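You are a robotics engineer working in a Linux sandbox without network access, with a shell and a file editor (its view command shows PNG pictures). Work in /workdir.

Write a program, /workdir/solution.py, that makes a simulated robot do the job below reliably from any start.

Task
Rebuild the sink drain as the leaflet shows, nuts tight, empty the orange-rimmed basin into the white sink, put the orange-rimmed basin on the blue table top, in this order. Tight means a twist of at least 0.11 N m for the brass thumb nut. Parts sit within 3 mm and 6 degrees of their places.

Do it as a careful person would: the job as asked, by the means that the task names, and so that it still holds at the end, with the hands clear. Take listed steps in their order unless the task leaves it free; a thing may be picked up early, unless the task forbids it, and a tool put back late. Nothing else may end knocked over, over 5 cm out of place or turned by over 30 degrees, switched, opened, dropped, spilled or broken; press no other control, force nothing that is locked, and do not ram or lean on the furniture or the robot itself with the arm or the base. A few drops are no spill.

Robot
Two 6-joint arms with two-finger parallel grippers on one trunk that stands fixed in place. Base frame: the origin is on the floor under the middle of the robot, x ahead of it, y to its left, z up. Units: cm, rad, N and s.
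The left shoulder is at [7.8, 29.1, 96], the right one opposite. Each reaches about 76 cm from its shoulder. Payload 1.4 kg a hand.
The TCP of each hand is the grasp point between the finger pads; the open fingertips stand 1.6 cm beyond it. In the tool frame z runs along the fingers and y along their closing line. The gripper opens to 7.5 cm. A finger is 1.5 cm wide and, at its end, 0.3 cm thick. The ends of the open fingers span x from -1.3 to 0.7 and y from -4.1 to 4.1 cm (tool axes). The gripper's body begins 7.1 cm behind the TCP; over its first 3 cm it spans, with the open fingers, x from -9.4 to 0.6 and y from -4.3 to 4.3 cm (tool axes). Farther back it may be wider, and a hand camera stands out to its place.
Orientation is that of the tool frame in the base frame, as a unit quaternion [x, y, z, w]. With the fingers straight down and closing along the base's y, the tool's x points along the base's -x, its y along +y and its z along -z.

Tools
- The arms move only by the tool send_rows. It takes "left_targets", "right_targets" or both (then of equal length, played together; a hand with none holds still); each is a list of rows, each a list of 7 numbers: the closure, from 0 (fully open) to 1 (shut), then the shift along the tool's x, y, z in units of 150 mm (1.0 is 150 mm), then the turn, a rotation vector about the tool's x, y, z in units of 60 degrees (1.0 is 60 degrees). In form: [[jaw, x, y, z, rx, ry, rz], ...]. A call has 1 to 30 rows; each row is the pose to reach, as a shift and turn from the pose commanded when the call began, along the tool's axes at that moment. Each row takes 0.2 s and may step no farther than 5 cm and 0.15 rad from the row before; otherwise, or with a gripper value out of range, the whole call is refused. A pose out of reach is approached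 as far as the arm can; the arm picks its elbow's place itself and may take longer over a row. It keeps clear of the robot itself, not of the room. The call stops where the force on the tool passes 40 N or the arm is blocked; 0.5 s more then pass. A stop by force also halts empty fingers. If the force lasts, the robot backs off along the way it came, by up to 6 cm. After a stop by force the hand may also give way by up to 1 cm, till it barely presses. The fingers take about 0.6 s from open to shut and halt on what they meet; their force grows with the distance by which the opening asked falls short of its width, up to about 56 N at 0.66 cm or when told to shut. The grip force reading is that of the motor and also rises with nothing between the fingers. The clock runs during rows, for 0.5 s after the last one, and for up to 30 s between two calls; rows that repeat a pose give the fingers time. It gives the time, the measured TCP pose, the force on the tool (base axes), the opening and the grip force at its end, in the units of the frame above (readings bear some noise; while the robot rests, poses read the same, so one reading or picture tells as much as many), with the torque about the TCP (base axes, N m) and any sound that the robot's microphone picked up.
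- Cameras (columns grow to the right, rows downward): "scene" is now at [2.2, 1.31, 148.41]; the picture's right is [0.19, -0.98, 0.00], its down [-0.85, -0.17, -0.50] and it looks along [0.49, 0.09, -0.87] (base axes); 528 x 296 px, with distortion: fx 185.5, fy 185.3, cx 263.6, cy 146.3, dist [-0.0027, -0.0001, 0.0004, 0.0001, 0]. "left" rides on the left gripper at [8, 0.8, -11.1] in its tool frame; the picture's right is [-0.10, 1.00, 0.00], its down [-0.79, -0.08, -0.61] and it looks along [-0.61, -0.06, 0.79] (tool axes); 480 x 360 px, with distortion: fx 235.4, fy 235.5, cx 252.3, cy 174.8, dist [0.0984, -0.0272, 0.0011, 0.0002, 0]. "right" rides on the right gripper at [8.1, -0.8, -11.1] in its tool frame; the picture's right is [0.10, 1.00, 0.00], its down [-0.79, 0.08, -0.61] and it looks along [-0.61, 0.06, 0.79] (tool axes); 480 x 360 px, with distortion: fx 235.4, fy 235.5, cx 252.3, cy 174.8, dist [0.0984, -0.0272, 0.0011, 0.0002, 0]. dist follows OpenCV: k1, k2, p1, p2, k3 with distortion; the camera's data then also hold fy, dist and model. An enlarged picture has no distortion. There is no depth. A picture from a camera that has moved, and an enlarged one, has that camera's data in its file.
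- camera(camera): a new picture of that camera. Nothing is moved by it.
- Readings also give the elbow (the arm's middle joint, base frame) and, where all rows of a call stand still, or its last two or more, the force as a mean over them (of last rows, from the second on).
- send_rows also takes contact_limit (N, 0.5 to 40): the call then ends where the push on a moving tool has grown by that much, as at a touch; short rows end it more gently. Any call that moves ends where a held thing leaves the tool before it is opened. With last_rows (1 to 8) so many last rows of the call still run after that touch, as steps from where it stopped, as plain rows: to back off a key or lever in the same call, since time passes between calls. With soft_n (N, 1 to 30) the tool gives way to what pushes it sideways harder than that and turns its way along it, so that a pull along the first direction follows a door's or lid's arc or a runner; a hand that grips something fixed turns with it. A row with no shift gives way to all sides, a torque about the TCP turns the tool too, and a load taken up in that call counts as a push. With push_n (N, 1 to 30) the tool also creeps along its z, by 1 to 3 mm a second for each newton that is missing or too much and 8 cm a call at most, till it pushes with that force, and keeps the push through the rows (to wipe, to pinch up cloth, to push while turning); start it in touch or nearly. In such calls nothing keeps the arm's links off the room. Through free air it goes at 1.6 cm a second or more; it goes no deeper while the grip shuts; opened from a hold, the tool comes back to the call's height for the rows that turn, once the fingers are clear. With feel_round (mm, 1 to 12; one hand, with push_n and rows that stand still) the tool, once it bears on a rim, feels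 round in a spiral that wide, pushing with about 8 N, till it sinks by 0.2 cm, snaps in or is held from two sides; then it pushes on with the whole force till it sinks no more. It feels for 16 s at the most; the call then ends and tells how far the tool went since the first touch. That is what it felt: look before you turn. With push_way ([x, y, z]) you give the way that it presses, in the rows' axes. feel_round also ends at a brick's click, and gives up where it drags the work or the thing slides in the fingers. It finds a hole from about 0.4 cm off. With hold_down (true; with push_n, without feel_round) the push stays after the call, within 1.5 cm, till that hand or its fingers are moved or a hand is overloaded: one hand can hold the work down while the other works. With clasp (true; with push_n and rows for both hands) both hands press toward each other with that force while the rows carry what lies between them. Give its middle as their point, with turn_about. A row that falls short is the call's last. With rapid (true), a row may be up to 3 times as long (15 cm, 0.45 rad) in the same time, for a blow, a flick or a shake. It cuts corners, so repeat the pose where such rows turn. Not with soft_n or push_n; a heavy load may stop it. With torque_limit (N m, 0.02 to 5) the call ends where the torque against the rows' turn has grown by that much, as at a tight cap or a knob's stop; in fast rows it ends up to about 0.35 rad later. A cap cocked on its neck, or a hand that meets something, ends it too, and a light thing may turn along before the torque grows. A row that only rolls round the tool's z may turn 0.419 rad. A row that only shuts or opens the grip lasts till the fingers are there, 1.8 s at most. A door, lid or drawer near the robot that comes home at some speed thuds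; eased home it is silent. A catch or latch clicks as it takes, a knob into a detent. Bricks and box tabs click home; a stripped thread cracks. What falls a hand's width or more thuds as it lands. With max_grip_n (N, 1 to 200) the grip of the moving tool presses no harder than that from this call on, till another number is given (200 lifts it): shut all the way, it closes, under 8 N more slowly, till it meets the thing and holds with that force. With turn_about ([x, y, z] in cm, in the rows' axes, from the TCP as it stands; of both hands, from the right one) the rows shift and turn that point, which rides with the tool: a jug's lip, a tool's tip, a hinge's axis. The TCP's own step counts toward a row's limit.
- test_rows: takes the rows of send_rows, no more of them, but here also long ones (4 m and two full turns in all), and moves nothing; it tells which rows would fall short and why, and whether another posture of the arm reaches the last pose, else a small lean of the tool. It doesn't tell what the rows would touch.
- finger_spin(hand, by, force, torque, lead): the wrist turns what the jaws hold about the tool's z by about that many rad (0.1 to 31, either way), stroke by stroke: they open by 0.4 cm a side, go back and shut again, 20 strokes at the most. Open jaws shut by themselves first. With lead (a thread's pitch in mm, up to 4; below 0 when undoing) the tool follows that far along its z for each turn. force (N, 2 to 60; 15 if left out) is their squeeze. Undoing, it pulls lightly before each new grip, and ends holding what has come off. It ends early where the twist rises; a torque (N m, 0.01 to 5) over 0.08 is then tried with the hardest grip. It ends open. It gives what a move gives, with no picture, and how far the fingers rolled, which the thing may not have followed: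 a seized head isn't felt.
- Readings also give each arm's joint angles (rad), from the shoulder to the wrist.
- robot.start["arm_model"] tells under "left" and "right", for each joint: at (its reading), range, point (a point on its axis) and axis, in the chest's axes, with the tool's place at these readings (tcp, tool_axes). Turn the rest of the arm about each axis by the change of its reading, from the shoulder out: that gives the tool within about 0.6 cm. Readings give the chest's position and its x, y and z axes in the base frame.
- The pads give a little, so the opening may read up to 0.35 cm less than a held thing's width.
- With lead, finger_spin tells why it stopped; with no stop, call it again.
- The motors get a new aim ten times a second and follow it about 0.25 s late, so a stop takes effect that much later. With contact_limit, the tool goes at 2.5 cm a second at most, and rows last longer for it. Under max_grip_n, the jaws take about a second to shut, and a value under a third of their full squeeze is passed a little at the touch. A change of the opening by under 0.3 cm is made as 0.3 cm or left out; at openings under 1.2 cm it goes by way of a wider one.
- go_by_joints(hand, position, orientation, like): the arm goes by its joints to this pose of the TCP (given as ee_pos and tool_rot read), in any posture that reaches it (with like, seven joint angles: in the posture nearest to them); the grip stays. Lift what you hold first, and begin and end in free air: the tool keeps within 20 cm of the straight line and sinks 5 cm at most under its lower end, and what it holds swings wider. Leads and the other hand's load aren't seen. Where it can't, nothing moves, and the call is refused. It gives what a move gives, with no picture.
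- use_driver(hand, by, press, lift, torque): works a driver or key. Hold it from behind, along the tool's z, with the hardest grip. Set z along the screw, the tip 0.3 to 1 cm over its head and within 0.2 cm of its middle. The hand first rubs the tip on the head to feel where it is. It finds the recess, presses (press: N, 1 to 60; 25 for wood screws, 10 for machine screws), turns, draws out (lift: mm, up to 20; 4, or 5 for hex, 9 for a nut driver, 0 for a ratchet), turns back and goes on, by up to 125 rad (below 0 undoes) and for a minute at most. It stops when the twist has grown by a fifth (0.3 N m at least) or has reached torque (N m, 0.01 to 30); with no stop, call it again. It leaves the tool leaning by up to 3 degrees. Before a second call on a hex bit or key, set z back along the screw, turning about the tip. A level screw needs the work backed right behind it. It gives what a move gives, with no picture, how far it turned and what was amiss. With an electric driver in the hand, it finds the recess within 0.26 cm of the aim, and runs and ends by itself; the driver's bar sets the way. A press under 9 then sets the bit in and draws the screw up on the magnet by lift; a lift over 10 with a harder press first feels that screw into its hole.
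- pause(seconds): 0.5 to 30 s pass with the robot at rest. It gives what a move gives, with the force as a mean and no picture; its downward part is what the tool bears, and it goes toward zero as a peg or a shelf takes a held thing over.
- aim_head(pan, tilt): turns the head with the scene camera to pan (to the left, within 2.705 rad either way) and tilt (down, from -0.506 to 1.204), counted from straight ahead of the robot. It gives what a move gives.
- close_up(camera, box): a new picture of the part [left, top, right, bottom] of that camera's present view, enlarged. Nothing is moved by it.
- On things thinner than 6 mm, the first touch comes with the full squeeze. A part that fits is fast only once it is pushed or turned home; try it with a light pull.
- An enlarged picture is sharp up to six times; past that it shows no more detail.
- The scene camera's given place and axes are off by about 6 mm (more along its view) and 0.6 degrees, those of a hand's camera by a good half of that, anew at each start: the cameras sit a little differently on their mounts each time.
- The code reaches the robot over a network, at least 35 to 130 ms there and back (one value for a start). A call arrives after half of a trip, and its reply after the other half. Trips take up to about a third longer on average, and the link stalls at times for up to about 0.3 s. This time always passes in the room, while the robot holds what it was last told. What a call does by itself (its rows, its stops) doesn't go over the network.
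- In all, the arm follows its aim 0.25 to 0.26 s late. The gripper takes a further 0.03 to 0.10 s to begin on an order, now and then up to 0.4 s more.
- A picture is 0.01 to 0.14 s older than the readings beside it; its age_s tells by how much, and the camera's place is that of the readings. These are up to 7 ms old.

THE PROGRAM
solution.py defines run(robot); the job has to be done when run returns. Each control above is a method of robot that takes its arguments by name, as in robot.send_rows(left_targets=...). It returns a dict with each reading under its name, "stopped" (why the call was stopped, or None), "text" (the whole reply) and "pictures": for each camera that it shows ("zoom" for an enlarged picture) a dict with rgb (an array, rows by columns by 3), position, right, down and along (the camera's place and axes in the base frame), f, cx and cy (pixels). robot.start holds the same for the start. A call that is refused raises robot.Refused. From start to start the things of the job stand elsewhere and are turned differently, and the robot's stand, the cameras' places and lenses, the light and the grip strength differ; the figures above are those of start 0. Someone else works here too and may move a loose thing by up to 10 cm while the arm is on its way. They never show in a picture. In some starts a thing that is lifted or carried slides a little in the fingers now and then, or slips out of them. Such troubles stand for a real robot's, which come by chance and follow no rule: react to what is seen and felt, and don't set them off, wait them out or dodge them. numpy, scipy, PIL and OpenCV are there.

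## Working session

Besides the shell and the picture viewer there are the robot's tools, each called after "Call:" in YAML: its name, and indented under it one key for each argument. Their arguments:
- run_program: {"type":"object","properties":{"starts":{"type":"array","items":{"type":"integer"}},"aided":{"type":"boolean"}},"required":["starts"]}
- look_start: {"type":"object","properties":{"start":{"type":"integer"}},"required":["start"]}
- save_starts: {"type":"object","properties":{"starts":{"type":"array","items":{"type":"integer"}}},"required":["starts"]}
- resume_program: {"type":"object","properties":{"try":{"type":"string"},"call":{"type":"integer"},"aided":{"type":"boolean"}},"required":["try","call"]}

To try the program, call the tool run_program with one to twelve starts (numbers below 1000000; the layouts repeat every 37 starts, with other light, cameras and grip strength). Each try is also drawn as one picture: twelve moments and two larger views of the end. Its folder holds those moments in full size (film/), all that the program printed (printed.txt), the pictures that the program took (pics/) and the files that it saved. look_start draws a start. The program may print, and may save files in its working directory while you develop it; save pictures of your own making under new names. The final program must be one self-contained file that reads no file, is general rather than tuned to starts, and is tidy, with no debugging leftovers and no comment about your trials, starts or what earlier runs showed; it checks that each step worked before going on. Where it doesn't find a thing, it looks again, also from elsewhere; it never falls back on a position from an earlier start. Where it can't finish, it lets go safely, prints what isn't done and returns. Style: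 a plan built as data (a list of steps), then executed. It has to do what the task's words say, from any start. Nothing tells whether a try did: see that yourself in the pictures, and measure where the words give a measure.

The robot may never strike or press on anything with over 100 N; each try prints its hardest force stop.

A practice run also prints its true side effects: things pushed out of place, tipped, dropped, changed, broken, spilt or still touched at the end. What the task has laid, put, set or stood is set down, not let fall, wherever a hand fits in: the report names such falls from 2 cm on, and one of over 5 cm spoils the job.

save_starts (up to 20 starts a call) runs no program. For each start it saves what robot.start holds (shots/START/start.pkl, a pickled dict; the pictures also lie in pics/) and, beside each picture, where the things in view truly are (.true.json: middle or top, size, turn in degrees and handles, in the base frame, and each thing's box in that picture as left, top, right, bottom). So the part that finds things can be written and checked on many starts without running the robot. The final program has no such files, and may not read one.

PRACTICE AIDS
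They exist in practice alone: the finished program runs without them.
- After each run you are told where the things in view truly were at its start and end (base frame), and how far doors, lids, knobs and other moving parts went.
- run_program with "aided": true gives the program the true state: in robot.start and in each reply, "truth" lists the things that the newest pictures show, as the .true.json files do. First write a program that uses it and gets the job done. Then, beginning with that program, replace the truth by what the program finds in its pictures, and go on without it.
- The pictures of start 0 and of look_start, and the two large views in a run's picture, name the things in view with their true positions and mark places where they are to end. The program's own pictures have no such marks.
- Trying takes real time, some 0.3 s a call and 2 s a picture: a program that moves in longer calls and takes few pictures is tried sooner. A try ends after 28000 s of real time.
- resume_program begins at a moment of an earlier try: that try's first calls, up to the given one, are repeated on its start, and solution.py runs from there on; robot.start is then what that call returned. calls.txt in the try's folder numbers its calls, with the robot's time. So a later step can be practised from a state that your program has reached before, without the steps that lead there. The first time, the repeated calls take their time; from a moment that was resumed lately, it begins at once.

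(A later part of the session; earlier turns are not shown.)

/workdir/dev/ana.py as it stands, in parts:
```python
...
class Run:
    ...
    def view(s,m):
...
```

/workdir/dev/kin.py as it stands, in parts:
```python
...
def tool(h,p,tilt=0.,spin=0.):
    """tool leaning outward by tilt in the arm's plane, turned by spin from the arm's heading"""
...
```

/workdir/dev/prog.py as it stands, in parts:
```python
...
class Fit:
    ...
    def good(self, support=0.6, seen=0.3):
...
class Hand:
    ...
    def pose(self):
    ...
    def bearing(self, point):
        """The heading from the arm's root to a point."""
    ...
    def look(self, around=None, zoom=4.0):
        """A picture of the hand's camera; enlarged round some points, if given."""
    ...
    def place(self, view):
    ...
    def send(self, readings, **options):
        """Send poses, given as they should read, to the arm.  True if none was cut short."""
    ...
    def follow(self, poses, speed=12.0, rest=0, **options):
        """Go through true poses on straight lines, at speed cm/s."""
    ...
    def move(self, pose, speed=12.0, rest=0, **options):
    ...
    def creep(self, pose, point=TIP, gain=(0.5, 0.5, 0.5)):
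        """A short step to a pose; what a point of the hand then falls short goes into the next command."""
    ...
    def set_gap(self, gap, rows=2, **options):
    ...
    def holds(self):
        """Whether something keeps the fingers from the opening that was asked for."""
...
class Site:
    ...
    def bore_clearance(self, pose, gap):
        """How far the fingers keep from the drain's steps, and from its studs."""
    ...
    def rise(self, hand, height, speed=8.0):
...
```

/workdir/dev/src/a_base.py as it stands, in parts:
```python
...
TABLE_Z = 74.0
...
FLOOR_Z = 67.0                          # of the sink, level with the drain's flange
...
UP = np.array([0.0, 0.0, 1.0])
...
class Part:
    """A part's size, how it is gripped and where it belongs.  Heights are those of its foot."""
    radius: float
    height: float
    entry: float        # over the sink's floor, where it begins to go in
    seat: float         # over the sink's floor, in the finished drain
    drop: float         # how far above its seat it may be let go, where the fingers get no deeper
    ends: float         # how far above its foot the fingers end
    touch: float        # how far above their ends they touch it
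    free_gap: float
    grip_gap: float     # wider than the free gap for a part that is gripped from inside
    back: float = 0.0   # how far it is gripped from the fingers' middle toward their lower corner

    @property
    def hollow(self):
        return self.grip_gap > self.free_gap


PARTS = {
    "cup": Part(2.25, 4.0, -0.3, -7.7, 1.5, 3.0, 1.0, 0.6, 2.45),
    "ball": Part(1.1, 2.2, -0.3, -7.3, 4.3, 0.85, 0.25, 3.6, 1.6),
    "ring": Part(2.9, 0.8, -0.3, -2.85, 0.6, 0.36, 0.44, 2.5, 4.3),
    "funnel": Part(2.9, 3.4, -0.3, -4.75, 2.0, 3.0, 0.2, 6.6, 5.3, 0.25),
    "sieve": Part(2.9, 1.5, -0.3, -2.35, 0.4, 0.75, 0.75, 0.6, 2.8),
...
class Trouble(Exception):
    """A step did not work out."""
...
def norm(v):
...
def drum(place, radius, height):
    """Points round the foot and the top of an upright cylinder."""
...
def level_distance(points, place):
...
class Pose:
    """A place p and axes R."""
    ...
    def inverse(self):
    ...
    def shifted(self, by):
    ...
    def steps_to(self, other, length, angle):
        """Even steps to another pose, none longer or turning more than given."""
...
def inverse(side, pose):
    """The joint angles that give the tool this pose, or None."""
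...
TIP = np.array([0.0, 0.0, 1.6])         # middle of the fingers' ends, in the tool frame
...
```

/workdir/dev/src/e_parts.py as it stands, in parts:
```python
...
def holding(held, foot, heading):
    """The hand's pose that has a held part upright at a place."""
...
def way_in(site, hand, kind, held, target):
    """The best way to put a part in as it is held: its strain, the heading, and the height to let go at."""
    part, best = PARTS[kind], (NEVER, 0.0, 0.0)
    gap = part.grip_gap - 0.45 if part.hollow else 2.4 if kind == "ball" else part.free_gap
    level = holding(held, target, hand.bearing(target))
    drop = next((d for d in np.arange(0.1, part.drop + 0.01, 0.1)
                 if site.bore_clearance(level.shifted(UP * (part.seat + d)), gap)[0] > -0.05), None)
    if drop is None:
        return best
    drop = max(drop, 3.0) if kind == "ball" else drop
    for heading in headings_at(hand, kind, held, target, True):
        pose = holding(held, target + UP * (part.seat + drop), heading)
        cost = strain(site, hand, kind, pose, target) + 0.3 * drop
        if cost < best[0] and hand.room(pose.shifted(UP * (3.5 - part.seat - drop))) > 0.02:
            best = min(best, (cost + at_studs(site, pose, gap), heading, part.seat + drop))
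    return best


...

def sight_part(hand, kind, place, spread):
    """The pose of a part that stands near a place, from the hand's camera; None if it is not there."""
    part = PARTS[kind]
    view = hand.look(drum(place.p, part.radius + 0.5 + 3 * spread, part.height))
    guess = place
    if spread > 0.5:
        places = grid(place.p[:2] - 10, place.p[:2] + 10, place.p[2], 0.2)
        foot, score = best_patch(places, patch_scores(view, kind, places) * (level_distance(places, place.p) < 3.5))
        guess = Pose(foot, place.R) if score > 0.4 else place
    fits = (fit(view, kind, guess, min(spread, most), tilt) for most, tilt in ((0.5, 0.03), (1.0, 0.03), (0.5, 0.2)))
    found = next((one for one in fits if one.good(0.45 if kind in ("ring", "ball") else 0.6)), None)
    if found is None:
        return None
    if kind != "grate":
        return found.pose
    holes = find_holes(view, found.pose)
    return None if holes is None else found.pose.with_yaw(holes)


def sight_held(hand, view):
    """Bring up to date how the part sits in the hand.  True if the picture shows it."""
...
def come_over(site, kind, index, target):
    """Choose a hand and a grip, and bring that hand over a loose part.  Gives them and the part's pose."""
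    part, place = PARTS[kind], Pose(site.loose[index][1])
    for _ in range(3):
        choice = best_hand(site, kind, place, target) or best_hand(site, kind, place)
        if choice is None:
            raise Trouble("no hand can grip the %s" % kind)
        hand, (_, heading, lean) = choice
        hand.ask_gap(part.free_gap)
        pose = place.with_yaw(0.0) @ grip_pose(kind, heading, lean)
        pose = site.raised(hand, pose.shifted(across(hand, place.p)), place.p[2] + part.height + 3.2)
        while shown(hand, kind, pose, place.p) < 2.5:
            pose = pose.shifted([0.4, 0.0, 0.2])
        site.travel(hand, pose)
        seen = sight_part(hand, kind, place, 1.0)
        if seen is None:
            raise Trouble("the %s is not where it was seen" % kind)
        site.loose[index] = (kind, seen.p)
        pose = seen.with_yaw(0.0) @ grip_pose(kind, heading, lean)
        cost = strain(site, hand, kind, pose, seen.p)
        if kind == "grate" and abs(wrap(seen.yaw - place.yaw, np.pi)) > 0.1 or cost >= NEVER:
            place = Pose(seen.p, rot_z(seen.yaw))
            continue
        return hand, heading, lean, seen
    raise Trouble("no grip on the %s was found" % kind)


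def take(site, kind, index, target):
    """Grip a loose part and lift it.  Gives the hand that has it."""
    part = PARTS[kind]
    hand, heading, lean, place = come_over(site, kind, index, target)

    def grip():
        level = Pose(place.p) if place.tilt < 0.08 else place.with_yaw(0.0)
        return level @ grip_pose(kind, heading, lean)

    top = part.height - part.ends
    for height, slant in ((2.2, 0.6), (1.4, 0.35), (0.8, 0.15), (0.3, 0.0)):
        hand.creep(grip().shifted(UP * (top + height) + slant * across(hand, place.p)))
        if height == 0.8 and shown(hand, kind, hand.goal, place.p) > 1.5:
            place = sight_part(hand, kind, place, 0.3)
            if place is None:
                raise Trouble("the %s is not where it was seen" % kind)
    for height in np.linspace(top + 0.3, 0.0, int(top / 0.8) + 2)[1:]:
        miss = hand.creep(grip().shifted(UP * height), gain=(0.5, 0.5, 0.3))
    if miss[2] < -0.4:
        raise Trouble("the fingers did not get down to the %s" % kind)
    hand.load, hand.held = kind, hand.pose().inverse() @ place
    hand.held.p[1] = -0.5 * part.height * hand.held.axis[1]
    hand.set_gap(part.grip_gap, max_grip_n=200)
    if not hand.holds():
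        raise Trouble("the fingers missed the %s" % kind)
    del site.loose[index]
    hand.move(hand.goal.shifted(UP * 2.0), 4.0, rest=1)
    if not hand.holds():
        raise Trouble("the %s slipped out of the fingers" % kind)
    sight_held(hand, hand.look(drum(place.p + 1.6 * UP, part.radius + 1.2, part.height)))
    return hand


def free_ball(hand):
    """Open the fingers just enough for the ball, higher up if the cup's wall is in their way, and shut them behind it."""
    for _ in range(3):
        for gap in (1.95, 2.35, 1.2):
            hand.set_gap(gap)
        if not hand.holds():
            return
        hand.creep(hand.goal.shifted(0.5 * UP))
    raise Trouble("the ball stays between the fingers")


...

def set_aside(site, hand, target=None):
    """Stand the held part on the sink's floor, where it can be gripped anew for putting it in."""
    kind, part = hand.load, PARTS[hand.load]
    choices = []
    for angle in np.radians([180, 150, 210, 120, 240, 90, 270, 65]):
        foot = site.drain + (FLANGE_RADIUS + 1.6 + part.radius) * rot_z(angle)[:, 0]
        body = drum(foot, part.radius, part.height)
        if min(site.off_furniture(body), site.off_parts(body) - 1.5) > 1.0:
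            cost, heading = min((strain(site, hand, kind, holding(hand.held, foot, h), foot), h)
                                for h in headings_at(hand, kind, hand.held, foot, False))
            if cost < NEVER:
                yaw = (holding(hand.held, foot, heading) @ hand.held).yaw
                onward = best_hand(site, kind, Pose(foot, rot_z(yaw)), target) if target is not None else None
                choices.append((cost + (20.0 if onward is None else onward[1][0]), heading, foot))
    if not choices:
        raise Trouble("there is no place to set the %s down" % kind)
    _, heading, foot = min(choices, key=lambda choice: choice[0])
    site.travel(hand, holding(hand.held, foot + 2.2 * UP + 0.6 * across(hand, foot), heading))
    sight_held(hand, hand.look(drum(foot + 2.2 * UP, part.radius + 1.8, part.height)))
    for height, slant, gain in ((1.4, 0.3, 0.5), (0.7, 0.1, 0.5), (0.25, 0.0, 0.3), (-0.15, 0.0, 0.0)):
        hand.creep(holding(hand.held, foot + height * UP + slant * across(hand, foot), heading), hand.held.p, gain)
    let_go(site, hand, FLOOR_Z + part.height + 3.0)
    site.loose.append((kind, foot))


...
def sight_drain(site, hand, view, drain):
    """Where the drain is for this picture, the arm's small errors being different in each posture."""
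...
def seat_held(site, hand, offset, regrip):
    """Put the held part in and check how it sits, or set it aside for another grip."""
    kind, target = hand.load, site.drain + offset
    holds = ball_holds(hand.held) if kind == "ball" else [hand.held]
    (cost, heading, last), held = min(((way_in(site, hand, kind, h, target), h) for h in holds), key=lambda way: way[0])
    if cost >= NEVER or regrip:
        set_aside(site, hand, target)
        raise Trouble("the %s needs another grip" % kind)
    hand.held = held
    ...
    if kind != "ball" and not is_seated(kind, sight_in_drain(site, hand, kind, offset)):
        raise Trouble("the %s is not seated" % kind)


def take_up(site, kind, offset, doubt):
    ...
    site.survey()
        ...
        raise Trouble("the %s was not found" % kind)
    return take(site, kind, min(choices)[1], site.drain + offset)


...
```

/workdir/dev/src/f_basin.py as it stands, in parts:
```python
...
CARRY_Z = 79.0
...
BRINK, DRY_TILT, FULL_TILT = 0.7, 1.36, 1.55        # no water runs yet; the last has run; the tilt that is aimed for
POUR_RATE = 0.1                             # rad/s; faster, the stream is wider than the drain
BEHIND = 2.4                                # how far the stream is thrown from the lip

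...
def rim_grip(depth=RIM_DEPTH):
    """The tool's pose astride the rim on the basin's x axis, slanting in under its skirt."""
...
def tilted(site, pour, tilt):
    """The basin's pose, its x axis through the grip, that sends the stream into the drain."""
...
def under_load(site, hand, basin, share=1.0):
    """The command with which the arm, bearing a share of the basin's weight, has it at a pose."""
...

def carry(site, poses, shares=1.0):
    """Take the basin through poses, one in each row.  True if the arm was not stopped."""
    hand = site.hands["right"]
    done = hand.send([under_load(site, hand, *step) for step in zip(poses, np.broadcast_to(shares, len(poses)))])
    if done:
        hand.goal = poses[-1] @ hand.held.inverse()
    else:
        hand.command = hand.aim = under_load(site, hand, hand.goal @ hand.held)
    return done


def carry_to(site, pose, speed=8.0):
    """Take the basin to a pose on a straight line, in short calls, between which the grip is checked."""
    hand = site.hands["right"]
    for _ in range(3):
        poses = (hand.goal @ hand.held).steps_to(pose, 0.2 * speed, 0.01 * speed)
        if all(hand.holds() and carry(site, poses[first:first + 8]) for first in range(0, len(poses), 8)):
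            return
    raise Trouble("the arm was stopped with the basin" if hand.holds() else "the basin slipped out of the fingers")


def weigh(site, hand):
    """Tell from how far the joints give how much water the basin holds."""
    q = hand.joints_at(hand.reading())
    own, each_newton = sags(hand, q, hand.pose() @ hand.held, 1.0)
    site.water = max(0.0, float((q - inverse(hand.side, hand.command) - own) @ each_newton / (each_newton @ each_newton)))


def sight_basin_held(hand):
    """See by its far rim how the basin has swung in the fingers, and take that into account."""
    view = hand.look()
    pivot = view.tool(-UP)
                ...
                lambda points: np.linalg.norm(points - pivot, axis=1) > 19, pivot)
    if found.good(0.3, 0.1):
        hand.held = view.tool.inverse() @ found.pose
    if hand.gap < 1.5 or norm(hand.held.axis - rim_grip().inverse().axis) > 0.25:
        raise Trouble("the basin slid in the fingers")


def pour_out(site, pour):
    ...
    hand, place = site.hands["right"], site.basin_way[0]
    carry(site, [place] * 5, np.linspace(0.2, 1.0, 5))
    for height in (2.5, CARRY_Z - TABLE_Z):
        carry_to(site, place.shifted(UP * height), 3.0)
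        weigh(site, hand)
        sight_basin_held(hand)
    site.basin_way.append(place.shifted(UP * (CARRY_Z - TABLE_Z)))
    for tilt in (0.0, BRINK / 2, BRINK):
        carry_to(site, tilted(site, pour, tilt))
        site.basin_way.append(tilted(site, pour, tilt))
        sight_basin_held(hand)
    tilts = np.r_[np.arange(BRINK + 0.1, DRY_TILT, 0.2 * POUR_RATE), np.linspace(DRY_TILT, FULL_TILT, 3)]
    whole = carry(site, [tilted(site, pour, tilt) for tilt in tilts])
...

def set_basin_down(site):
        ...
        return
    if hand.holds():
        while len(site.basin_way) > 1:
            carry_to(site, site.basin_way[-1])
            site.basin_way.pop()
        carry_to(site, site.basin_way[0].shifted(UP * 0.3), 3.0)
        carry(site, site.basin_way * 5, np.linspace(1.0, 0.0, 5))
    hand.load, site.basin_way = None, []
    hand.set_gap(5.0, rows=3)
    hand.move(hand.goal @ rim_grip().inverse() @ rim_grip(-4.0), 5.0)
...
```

View /workdir/m.png

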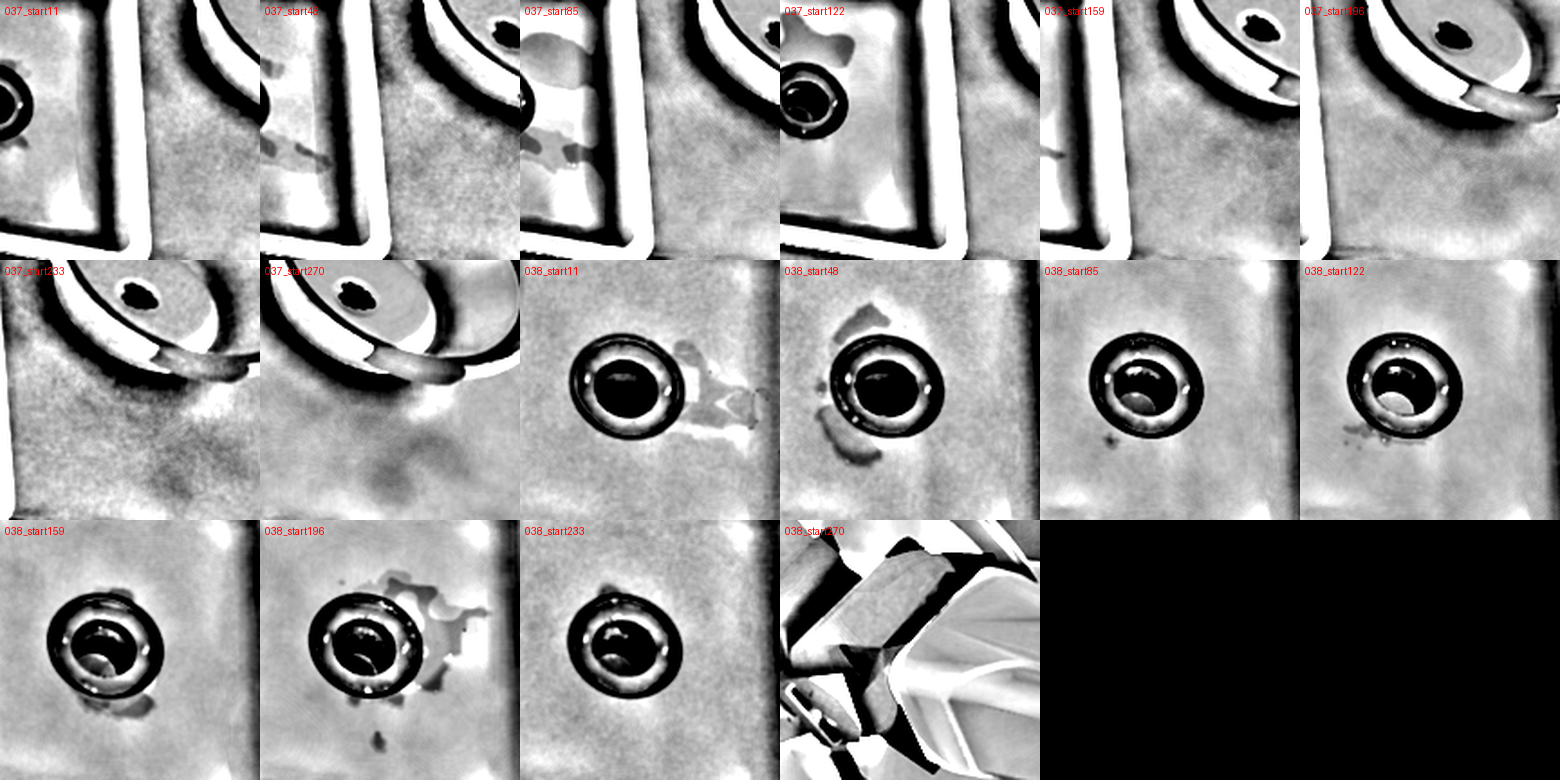

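```bash
cd /workdir/runs && for s in 11 48 85 122 159 196 233 270; do echo -n "$s: "; tail -1 038_start$s/printed.txt | cut -c1-200; done; cat ../dev/s4.py; ls ../dev/s*.py; cat ../dev/s3.py | head -50; cat ../dev/res.py; tail -12 ../dev/wrap.py
```

```text
11: [49 91s p17] {'d': 2.5, 'rate': 0.14, 'side': -8} [-142.  -90.] 10.00 3.41 (array([8., 2.]), 81.4, 38) (array([7.8, 0.3]), 71.6, 86)
48: [49 90s p17] {'d': 6.5, 'rate': 0.14} [-150.  -90.] 10.00 3.46 (array([0.4, 6.3]), 82.8, 38) (array([0.6, 0.4]), 72.0, 87)
85: [50 95s p17] {'d': 2.5, 'rate': 0.07} [-150.  -90.] 10.00 3.82 (array([0. , 2.6]), 81.6, 38) (array([0.2, 0.7]), 72.2, 86)
122: [50 96s p17] {'d': 2.5, 'rate': 0.045, 'fast': 1.15} [-142.  -90.] 10.00 3.45 (array([1.7, 3. ]), 81.5, 38) (array([0., 1.]), 71.7, 88)
159: [66 95s p26] {'d': 2.5, 'step': 0.1} [-150.  -90.] 10.00 3.38 (array([0.1, 2.2]), 81.6, 39) (array([0.4, 0.3]), 72.1, 87)
196: [50 92s p17] {'d': 2.5, 'rate': 0.1, 'high': 8} [-150.  -90.] 10.00 3.56 (array([-0.1,  2.3]), 90.3, 36) (array([ 0.1, -0.4]), 80.1, 84)
233: [50 94s p17] {'d': 2.5, 'rate': 0.1, 'wait': 4} [-142.  -90.] 10.00 3.75 (array([2.4, 3.4]), 81.1, 39) (array([0.8, 1.5]), 71.8, 89)
270: [50 91s p17] {'d': 2.5, 'rate': 0.1, 'stop': 1} [-142.  -90.] 10.00 3.60 (array([1.5, 2.7]), 81.8, 39) (array([0.4, 0.5]), 71.9, 88)
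_clear = clear_hands
def clear_hands(site):
    _clear(site); site.enlarged(drum(site.drain, 25.0, 10.0))
PLAN[-1] = (PLAN[-1][0], clear_hands, ())
../dev/s1.py
../dev/s2.py
../dev/s3.py
../dev/s4.py
../dev/s5.py
../dev/s6.py
../dev/s7.py
import dataclasses
VAR = [(.85, (1.95, 2.35)), (.85, (3.0,)), (.45, (1.95, 2.35)), (.45, (3.0,)), (.85, (1.95, 3.0)), (.45, (1.95, 3.0))]
def run(robot):
    try:
        site = Site(robot); CUR[0] = 'ball'
        find_drain(site); calibrate(site, 'left'); hand = site.hands['left']; site.survey()
        site.hands['right'].room = lambda pose: -1.0
        k = [k for k, (o, f) in enumerate(site.loose) if o == 'ball'][0]; out = []
        for n in range(12):
            ends, gaps = VAR[n % 6]; PARTS['ball'] = dataclasses.replace(PARTS['ball'], ends=ends, touch=1.1 - ends)
            try: take(site, 'ball', k, None)
            except Trouble: let_go(site, hand, 80); site.survey(); k = [k for k, (o, f) in enumerate(site.loose) if o == 'ball'][0]; continue
            foot = site.drain + [-9, 5, 0]; heading = hand.bearing(foot); hand.held = ball_holds(hand.held)[7]
            site.travel(hand, holding(hand.held, foot + 4 * UP, heading))
            for z, g in ((3.4, .5), (2.8, .5), (2.8, .5), (2.8, 0)): hand.creep(holding(hand.held, foot + z * UP, heading), hand.held.p, (g, g, g))
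            hand.look(); a = np.array(truth(None)['ball']['centre']); hand.load = None
            for gap in gaps: hand.set_gap(gap)
            b = np.array(truth(None)['ball']['centre']); site.link.call('pause', seconds=2.0); c = np.array(truth(None)['ball']['centre'])
            R = rot_z(heading); say('drop', n % 6, ((b - a) @ R).round(1), ((c - a) @ R)[:2].round(1)); out.append('%d:%s' % (n % 6, ((c - a) @ R)[:2].round(1)))
            site.loose.append(('ball', foot + np.r_[(c - a)[:2], 0])); k = len(site.loose) - 1
        say(*out, loud=True)
    except Exception:
        say(traceback.format_exc()[-900:], loud=True)
    finally: dump()
# res.py RUN NAME : append the checkpoint to solution.py and print the resume call
import sys,pickle,glob,zlib,base64,os
a=sys.argv[1].split('.'); d=glob.glob('/workdir/runs/%03d_start%s'%(int(a[0]),a[1] if len(a)>1 else '*'))[0]; C=pickle.load(open(d+'/log.pkl','rb'))['check']
if len(sys.argv)<3: print({k:c['call'] for k,c in C.items()}); sys.exit()
c=C[sys.argv[2]]
open('/workdir/solution.py','a').write('\nSTATE = %r\nSTATE_NAME = %r\n'%(base64.b64encode(zlib.compress(pickle.dumps(c))).decode(),sys.argv[2])); print('resume',os.path.basename(d),'call',c['call'])
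        for k, (name, step, arguments) in enumerate(PLAN):
            if k < first or steps is not None and k not in steps: continue
            checkpoint(str(k), site); say('=====', name)
            CUR[0] = arguments[0] if step is put_in else 'basin' if 'basin' in name else ''
            try: step(site, *arguments)
            except Trouble as trouble:
                say('FAILED', name, trouble, loud=True); dump(); give_up(site); return
            dump()
        say('DONE', loud=True)
    except Exception:
        say(traceback.format_exc()[-900:], loud=True)
    finally: dump()
```

```bash
cd /workdir/dev && python3 - <<'EOF'
def sub(f,a,b):
    s=open('src/'+f).read(); assert s.count(a)==1,(f,a,s.count(a)); open('src/'+f,'w').write(s.replace(a,b))
# ---- parts
sub('a_base.py','''    back: float = 0.0   # how far it is gripped from the fingers' middle toward their lower corner
''','''    back: float = 0.0   # how far it is gripped from the fingers' middle toward their lower corner
    press: float = 0.0  # how much lower the fingers are sent, so that they bear on the ground
''')
sub('a_base.py','Part(2.9, 0.8, -0.3, -2.85, 0.6, 0.36, 0.44, 2.5, 4.3)','Part(2.9, 0.8, -0.3, -2.85, 0.8, 0.36, 0.44, 1.6, 4.3, press=0.35)')
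sub('a_base.py','Part(2.9, 3.4, -0.3, -4.75, 2.0, 3.0, 0.2, 6.6, 5.3, 0.25)','Part(2.9, 3.4, -0.3, -4.75, 2.4, 3.0, 0.2, 6.6, 5.3, back=0.25)')
sub('e_parts.py','''    level = holding(held, target, hand.bearing(target))
    drop = next((d for d in np.arange(0.1, part.drop + 0.01, 0.1)
                 if site.bore_clearance(level.shifted(UP * (part.seat + d)), gap)[0] > -0.05), None)''',
'''    level, least = holding(held, target, hand.bearing(target)), 0.3 if kind == "funnel" else -0.05
    drop = next((d for d in np.arange(0.1, part.drop + 0.01, 0.1)
                 if site.bore_clearance(level.shifted(UP * (part.seat + d)), gap)[0] > least), None)''')
sub('e_parts.py','''def sight_part(hand, kind, place, spread):
    """The pose of a part that stands near a place, from the hand's camera; None if it is not there."""
    part = PARTS[kind]
''','''def askew(site, kind, foot):
    """Whether a part lies down in the bore, where the fingers can get into it."""
    return PARTS[kind].hollow and level_distance(foot, site.drain) < 1.5 and foot[2] < FLOOR_Z - 0.8


def sight_part(site, hand, kind, place, spread):
    """The pose of a part that stands near a place, from the hand's camera; None if it is not there."""
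    part = PARTS[kind]
    if askew(site, kind, place.p):
        return Pose(sight_drain(site, hand, hand.look(drum(site.drain, 6.0, 1.5)), site.drain) + (part.seat + 0.3) * UP)
''')
sub('e_parts.py','seen = sight_part(hand, kind, place, 1.0)','seen = sight_part(site, hand, kind, place, 1.0)')
sub('e_parts.py','place = sight_part(hand, kind, place, 0.3)','place = sight_part(site, hand, kind, place, 0.3)')
sub('e_parts.py','place.p[2] + part.height + 3.2)\n        while','max(place.p[2] + part.height, FLOOR_Z) + 3.2)\n        while')
sub('e_parts.py','''    top = part.height - part.ends
    for height, slant''','''    top = max(part.height, FLOOR_Z - place.p[2]) - part.ends
    for height, slant''')
sub('e_parts.py','''    for height in np.linspace(top + 0.3, 0.0, int(top / 0.8) + 2)[1:]:
        miss = hand.creep(grip().shifted(UP * height), gain=(0.5, 0.5, 0.3))
    if miss[2] < -0.4:''','''    for height in np.linspace(top + 0.3, -part.press, int((top + 2 * part.press) / 0.8) + 2)[1:]:
        miss = hand.creep(grip().shifted(UP * height), gain=(0.5, 0.5, 0.3))
    if miss[2] < -0.4 - part.press and not askew(site, kind, place.p):''')
sub('e_parts.py','''    hand.move(hand.goal.shifted(UP * 2.0), 4.0, rest=1)
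    if not hand.holds():
        raise Trouble("the %s slipped out of the fingers" % kind)
    sight_held(hand, hand.look(drum(place.p + 1.6 * UP, part.radius + 1.2, part.height)))
''','''    lift = max(2.0, FLOOR_Z + 2.0 - place.p[2]) * UP
    hand.move(grip().shifted(lift), 4.0, rest=1)
    if not hand.holds():
        raise Trouble("the %s slipped out of the fingers" % kind)
    sight_held(hand, hand.look(drum(place.p + lift - 0.4 * UP, part.radius + 1.2, part.height)))
''')
s=open('src/e_parts.py').read(); a=s.index('def free_ball(hand):'); b=s.index('def set_aside(')
s=s[:a]+'''def free_part(hand):
    """Loosen the fingers, higher up if something is in their way, and pull them off a part that clings to one."""
    part, gaps = PARTS[hand.load], [PARTS[hand.load].free_gap]
    if hand.load == "ball":     # slowly, lest it be flicked away; in the cup the fingers shut again behind it
        gaps = [1.95, 2.35, 1.2 if hand.goal(TIP)[2] < FLOOR_Z - 1.0 else part.free_gap]
    for _ in range(3):
        goal, before = hand.goal, hand.pose()(TIP)
        for gap in gaps:
            hand.set_gap(gap)
        drawn = (hand.pose()(TIP) - before) @ goal.R[:, 1]
        if part.hollow and abs(drawn) > 0.45:
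            hand.follow([goal.shifted(-np.copysign(3.0, drawn) * goal.R[:, 1]), goal], 4.0)
        if not hand.holds():
            return
        hand.set_gap(part.grip_gap)
        hand.creep(goal.shifted(0.5 * UP))
    raise Trouble("the fingers do not come free of the %s" % hand.load)


def let_go(site, hand, height):
    """Free the part and draw the fingers up to a height."""
    if hand.load is not None:
        free_part(hand)
    hand.load = None
    site.rise(hand, height)


'''+s[b:]
open('src/e_parts.py','w').write(s)
sub('e_parts.py','''        raise Trouble("the %s is not seated" % kind)
''','''        if PARTS[kind].hollow:      # in case it has come up on a finger
            hand.load = kind
            hand.set_gap(PARTS[kind].grip_gap)
        raise Trouble("the %s is not seated" % kind)
''')
sub('e_parts.py','''    return take(site, kind, min(choices)[1], site.drain + offset)
''','''    index = min(choices)[1]
    if askew(site, kind, site.loose[index][1]):
        set_aside(site, take(site, kind, index, None), site.drain + offset)
        index = len(site.loose) - 1
    return take(site, kind, index, site.drain + offset)
''')
# ---- basin
sub('f_basin.py','POUR_RATE = 0.1                             # rad/s; faster, the stream is wider than the drain','POUR_RATE = 0.075                           # rad/s; faster, the stream is wider than the drain')
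sub('f_basin.py','BEHIND = 2.4 ','BEHIND = 2.8 ')
s=open('src/f_basin.py').read(); a=s.index('def carry(site'); b=s.index('def weigh(')
s=s[:a]+'''def carry(site, poses, shares=1.0):
    """Take the basin through poses, one in each row.  True if the arm was not stopped."""
    hand = site.hands["right"]
    done = hand.send([under_load(site, hand, *step) for step in zip(poses, np.broadcast_to(shares, len(poses)))])
    if done:
        hand.goal = poses[-1] @ hand.held.inverse()
    elif np.isscalar(shares):
        hand.command = hand.aim = under_load(site, hand, hand.goal @ hand.held)
    return done


def shift_weight(site, first, last):
    """Change the share of the standing basin's weight that the arm bears.  True if it was not stopped."""
    return all(carry(site, site.basin_way[:1] * 2, shares) for shares in np.linspace(first, last, 7)[1:].reshape(3, 2))


def carry_to(site, pose, speed=8.0, watch=False):
    """Take the basin to a pose on a straight line, in short calls, between which the grip is checked."""
    hand = site.hands["right"]
    for _ in range(3):
        poses, whole = (hand.goal @ hand.held).steps_to(pose, 0.2 * speed, 0.01 * speed), True
        while poses and whole and hand.holds():
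            poses, whole = poses[8:], carry(site, poses[:8])
            if watch:
                sight_basin_held(hand)
        if whole:
            return
    raise Trouble("the arm was stopped with the basin")


'''+s[b:]
open('src/f_basin.py','w').write(s)
sub('f_basin.py','''    if found.good(0.3, 0.1):
        hand.held = view.tool.inverse() @ found.pose
    if hand.gap < 1.5 or norm(hand.held.axis - rim_grip().inverse().axis) > 0.25:
        raise Trouble("the basin slid in the fingers")
''','''    held = view.tool.inverse() @ found.pose
    if not found.good(0.3, 0.1) or hand.gap < 1.5 or norm(held.axis - rim_grip().inverse().axis) > 0.25:
        raise Trouble("the basin slid in the fingers")
    hand.held = held
''')
sub('f_basin.py','''    carry(site, [place] * 5, np.linspace(0.2, 1.0, 5))
    for height in (2.5, CARRY_Z - TABLE_Z):
        carry_to(site, place.shifted(UP * height), 3.0)
        weigh(site, hand)
        sight_basin_held(hand)
''','''    if not shift_weight(site, 0.0, 1.0):
        hand.load = None
        raise Trouble("the arm was stopped as it took the basin's weight")
    for height in (2.5, CARRY_Z - TABLE_Z):
        carry_to(site, place.shifted(UP * height), 3.0, watch=True)
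        weigh(site, hand)
''')
sub('f_basin.py','''        carry_to(site, tilted(site, pour, tilt))
        site.basin_way.append(tilted(site, pour, tilt))
        sight_basin_held(hand)
''','''        carry_to(site, tilted(site, pour, tilt), watch=True)
        site.basin_way.append(tilted(site, pour, tilt))
''')
sub('f_basin.py','''    if hand.holds():
        while len(site.basin_way) > 1:
            carry_to(site, site.basin_way[-1])
            site.basin_way.pop()
        carry_to(site, site.basin_way[0].shifted(UP * 0.3), 3.0)
        carry(site, site.basin_way * 5, np.linspace(1.0, 0.0, 5))
''','''    while len(site.basin_way) > 1:
        carry_to(site, site.basin_way[-1])
        site.basin_way.pop()
    carry_to(site, site.basin_way[0].shifted(UP * 0.3), 3.0)
    if hand.holds():
        shift_weight(site, 1.0, 0.0)
''')
EOF
grep -n "def steps_to" -A10 src/a_base.py; python3 - <<'EOF'
import numpy as np
# volume that the tilted basin holds
g=np.mgrid[-15:15:.15,-15:15:.15,0.3:11.5:.1].reshape(3,-1).T; r=np.hypot(g[:,0],g[:,1]); g=g[r<10.2+0.243*g[:,2]]
for t in np.arange(.6,1.45,.05):
    up=np.array([-np.sin(t),0,np.cos(t)]); lev=max(up@[12.85,0,10.15],up@[13.3,0,11.4],up@[14,0,11.5])
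    print('%.2f:%d'%(t,(g@up<lev).sum()*.15*.15*.1),end=' ')
EOF
```

```text
154:    def steps_to(self, other, length, angle):
155-        """Even steps to another pose, none longer or turning more than given."""
156-        shift, rotation = other.p - self.p, turn_of(other.R @ self.R.T)
157-        count = int(max(norm(shift) / length, norm(rotation) / angle)) + 1
158-        return [Pose(self.p + shift * k / count, turn(rotation * k / count) @ self.R) for k in range(1, count)] + [other]
159-
160-    @property
161-    def axis(self):
162-        return self.R[:, 2]
163-
164-    @property
0.60:1124 0.65:941 0.70:785 0.75:650 0.80:534 0.85:434 0.90:347 0.95:271 1.00:207 1.05:150 1.10:102 1.15:63 1.20:32 1.25:11 1.30:0 1.35:0 1.40:0 
```

```bash
cd /workdir/dev && ls && cat build.sh && wc -l src/*.py
```

```text
a1.py
a2.py
a3.py
a4.py
a5.py
a6.py
a7.py
ana.py
b1.py
b2.py
b3.py
b4.py
b5.py
b6.py
b7.py
b8.py
b9.py
build.sh
c1.py
cases16.pkl
cm.py
d1.py
d2.py
d3.py
d4.py
d5.py
d6.py
dbg.py
e1.py
e10.py
e11.py
e2.py
e3.py
e4.py
e5.py
e6.py
e7.py
e8.py
e9.py
f1.py
f2.pkl
f2.py
f3.pkl
f3.py
f4.py
fake.py
fr.py
g1.py
g10.py
g11.py
g12.py
g13.py
g14.py
g15.py
g16.py
g17.py
g18.py
g19.py
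g2.py
g3.py
g4.py
g5.py
g6.py
g7.py
g8.py
g9.py
kin.py
lib0.py
lib1.py
mk.sh
mm.py
mont.py
off.py
prog.py
pud.py
pud2.py
q.py
res.py
rz.py
s1.py
s2.py
s3.py
s4.py
s5.py
s6.py
s7.py
src
src_old1
src_old2
src_old3
src_old4
src_old5
src_old6
src_old7
t1.py
t10.py
t11.py
t12.py
t13.py
t2.py
t20.py
t3.py
t4.py
t5.py
t6.py
t7.py
t8.py
t9.py
th.py
vis0.py
vis1.py
wrap.py
#!/bin/bash
# build.sh [extra files]: src/*.py + extras -> solution.py ; src only -> dev/prog.py (importable)
cd /workdir/dev; cat src/*.py > prog.py; cat prog.py "$@" > /workdir/solution.py; python3 -m py_compile /workdir/solution.py
   354 src/a_base.py
   399 src/b_vision.py
   241 src/c_hand.py
   266 src/d_site.py
   568 src/e_parts.py
   267 src/f_basin.py
    50 src/g_plan.py
  2145 total
```

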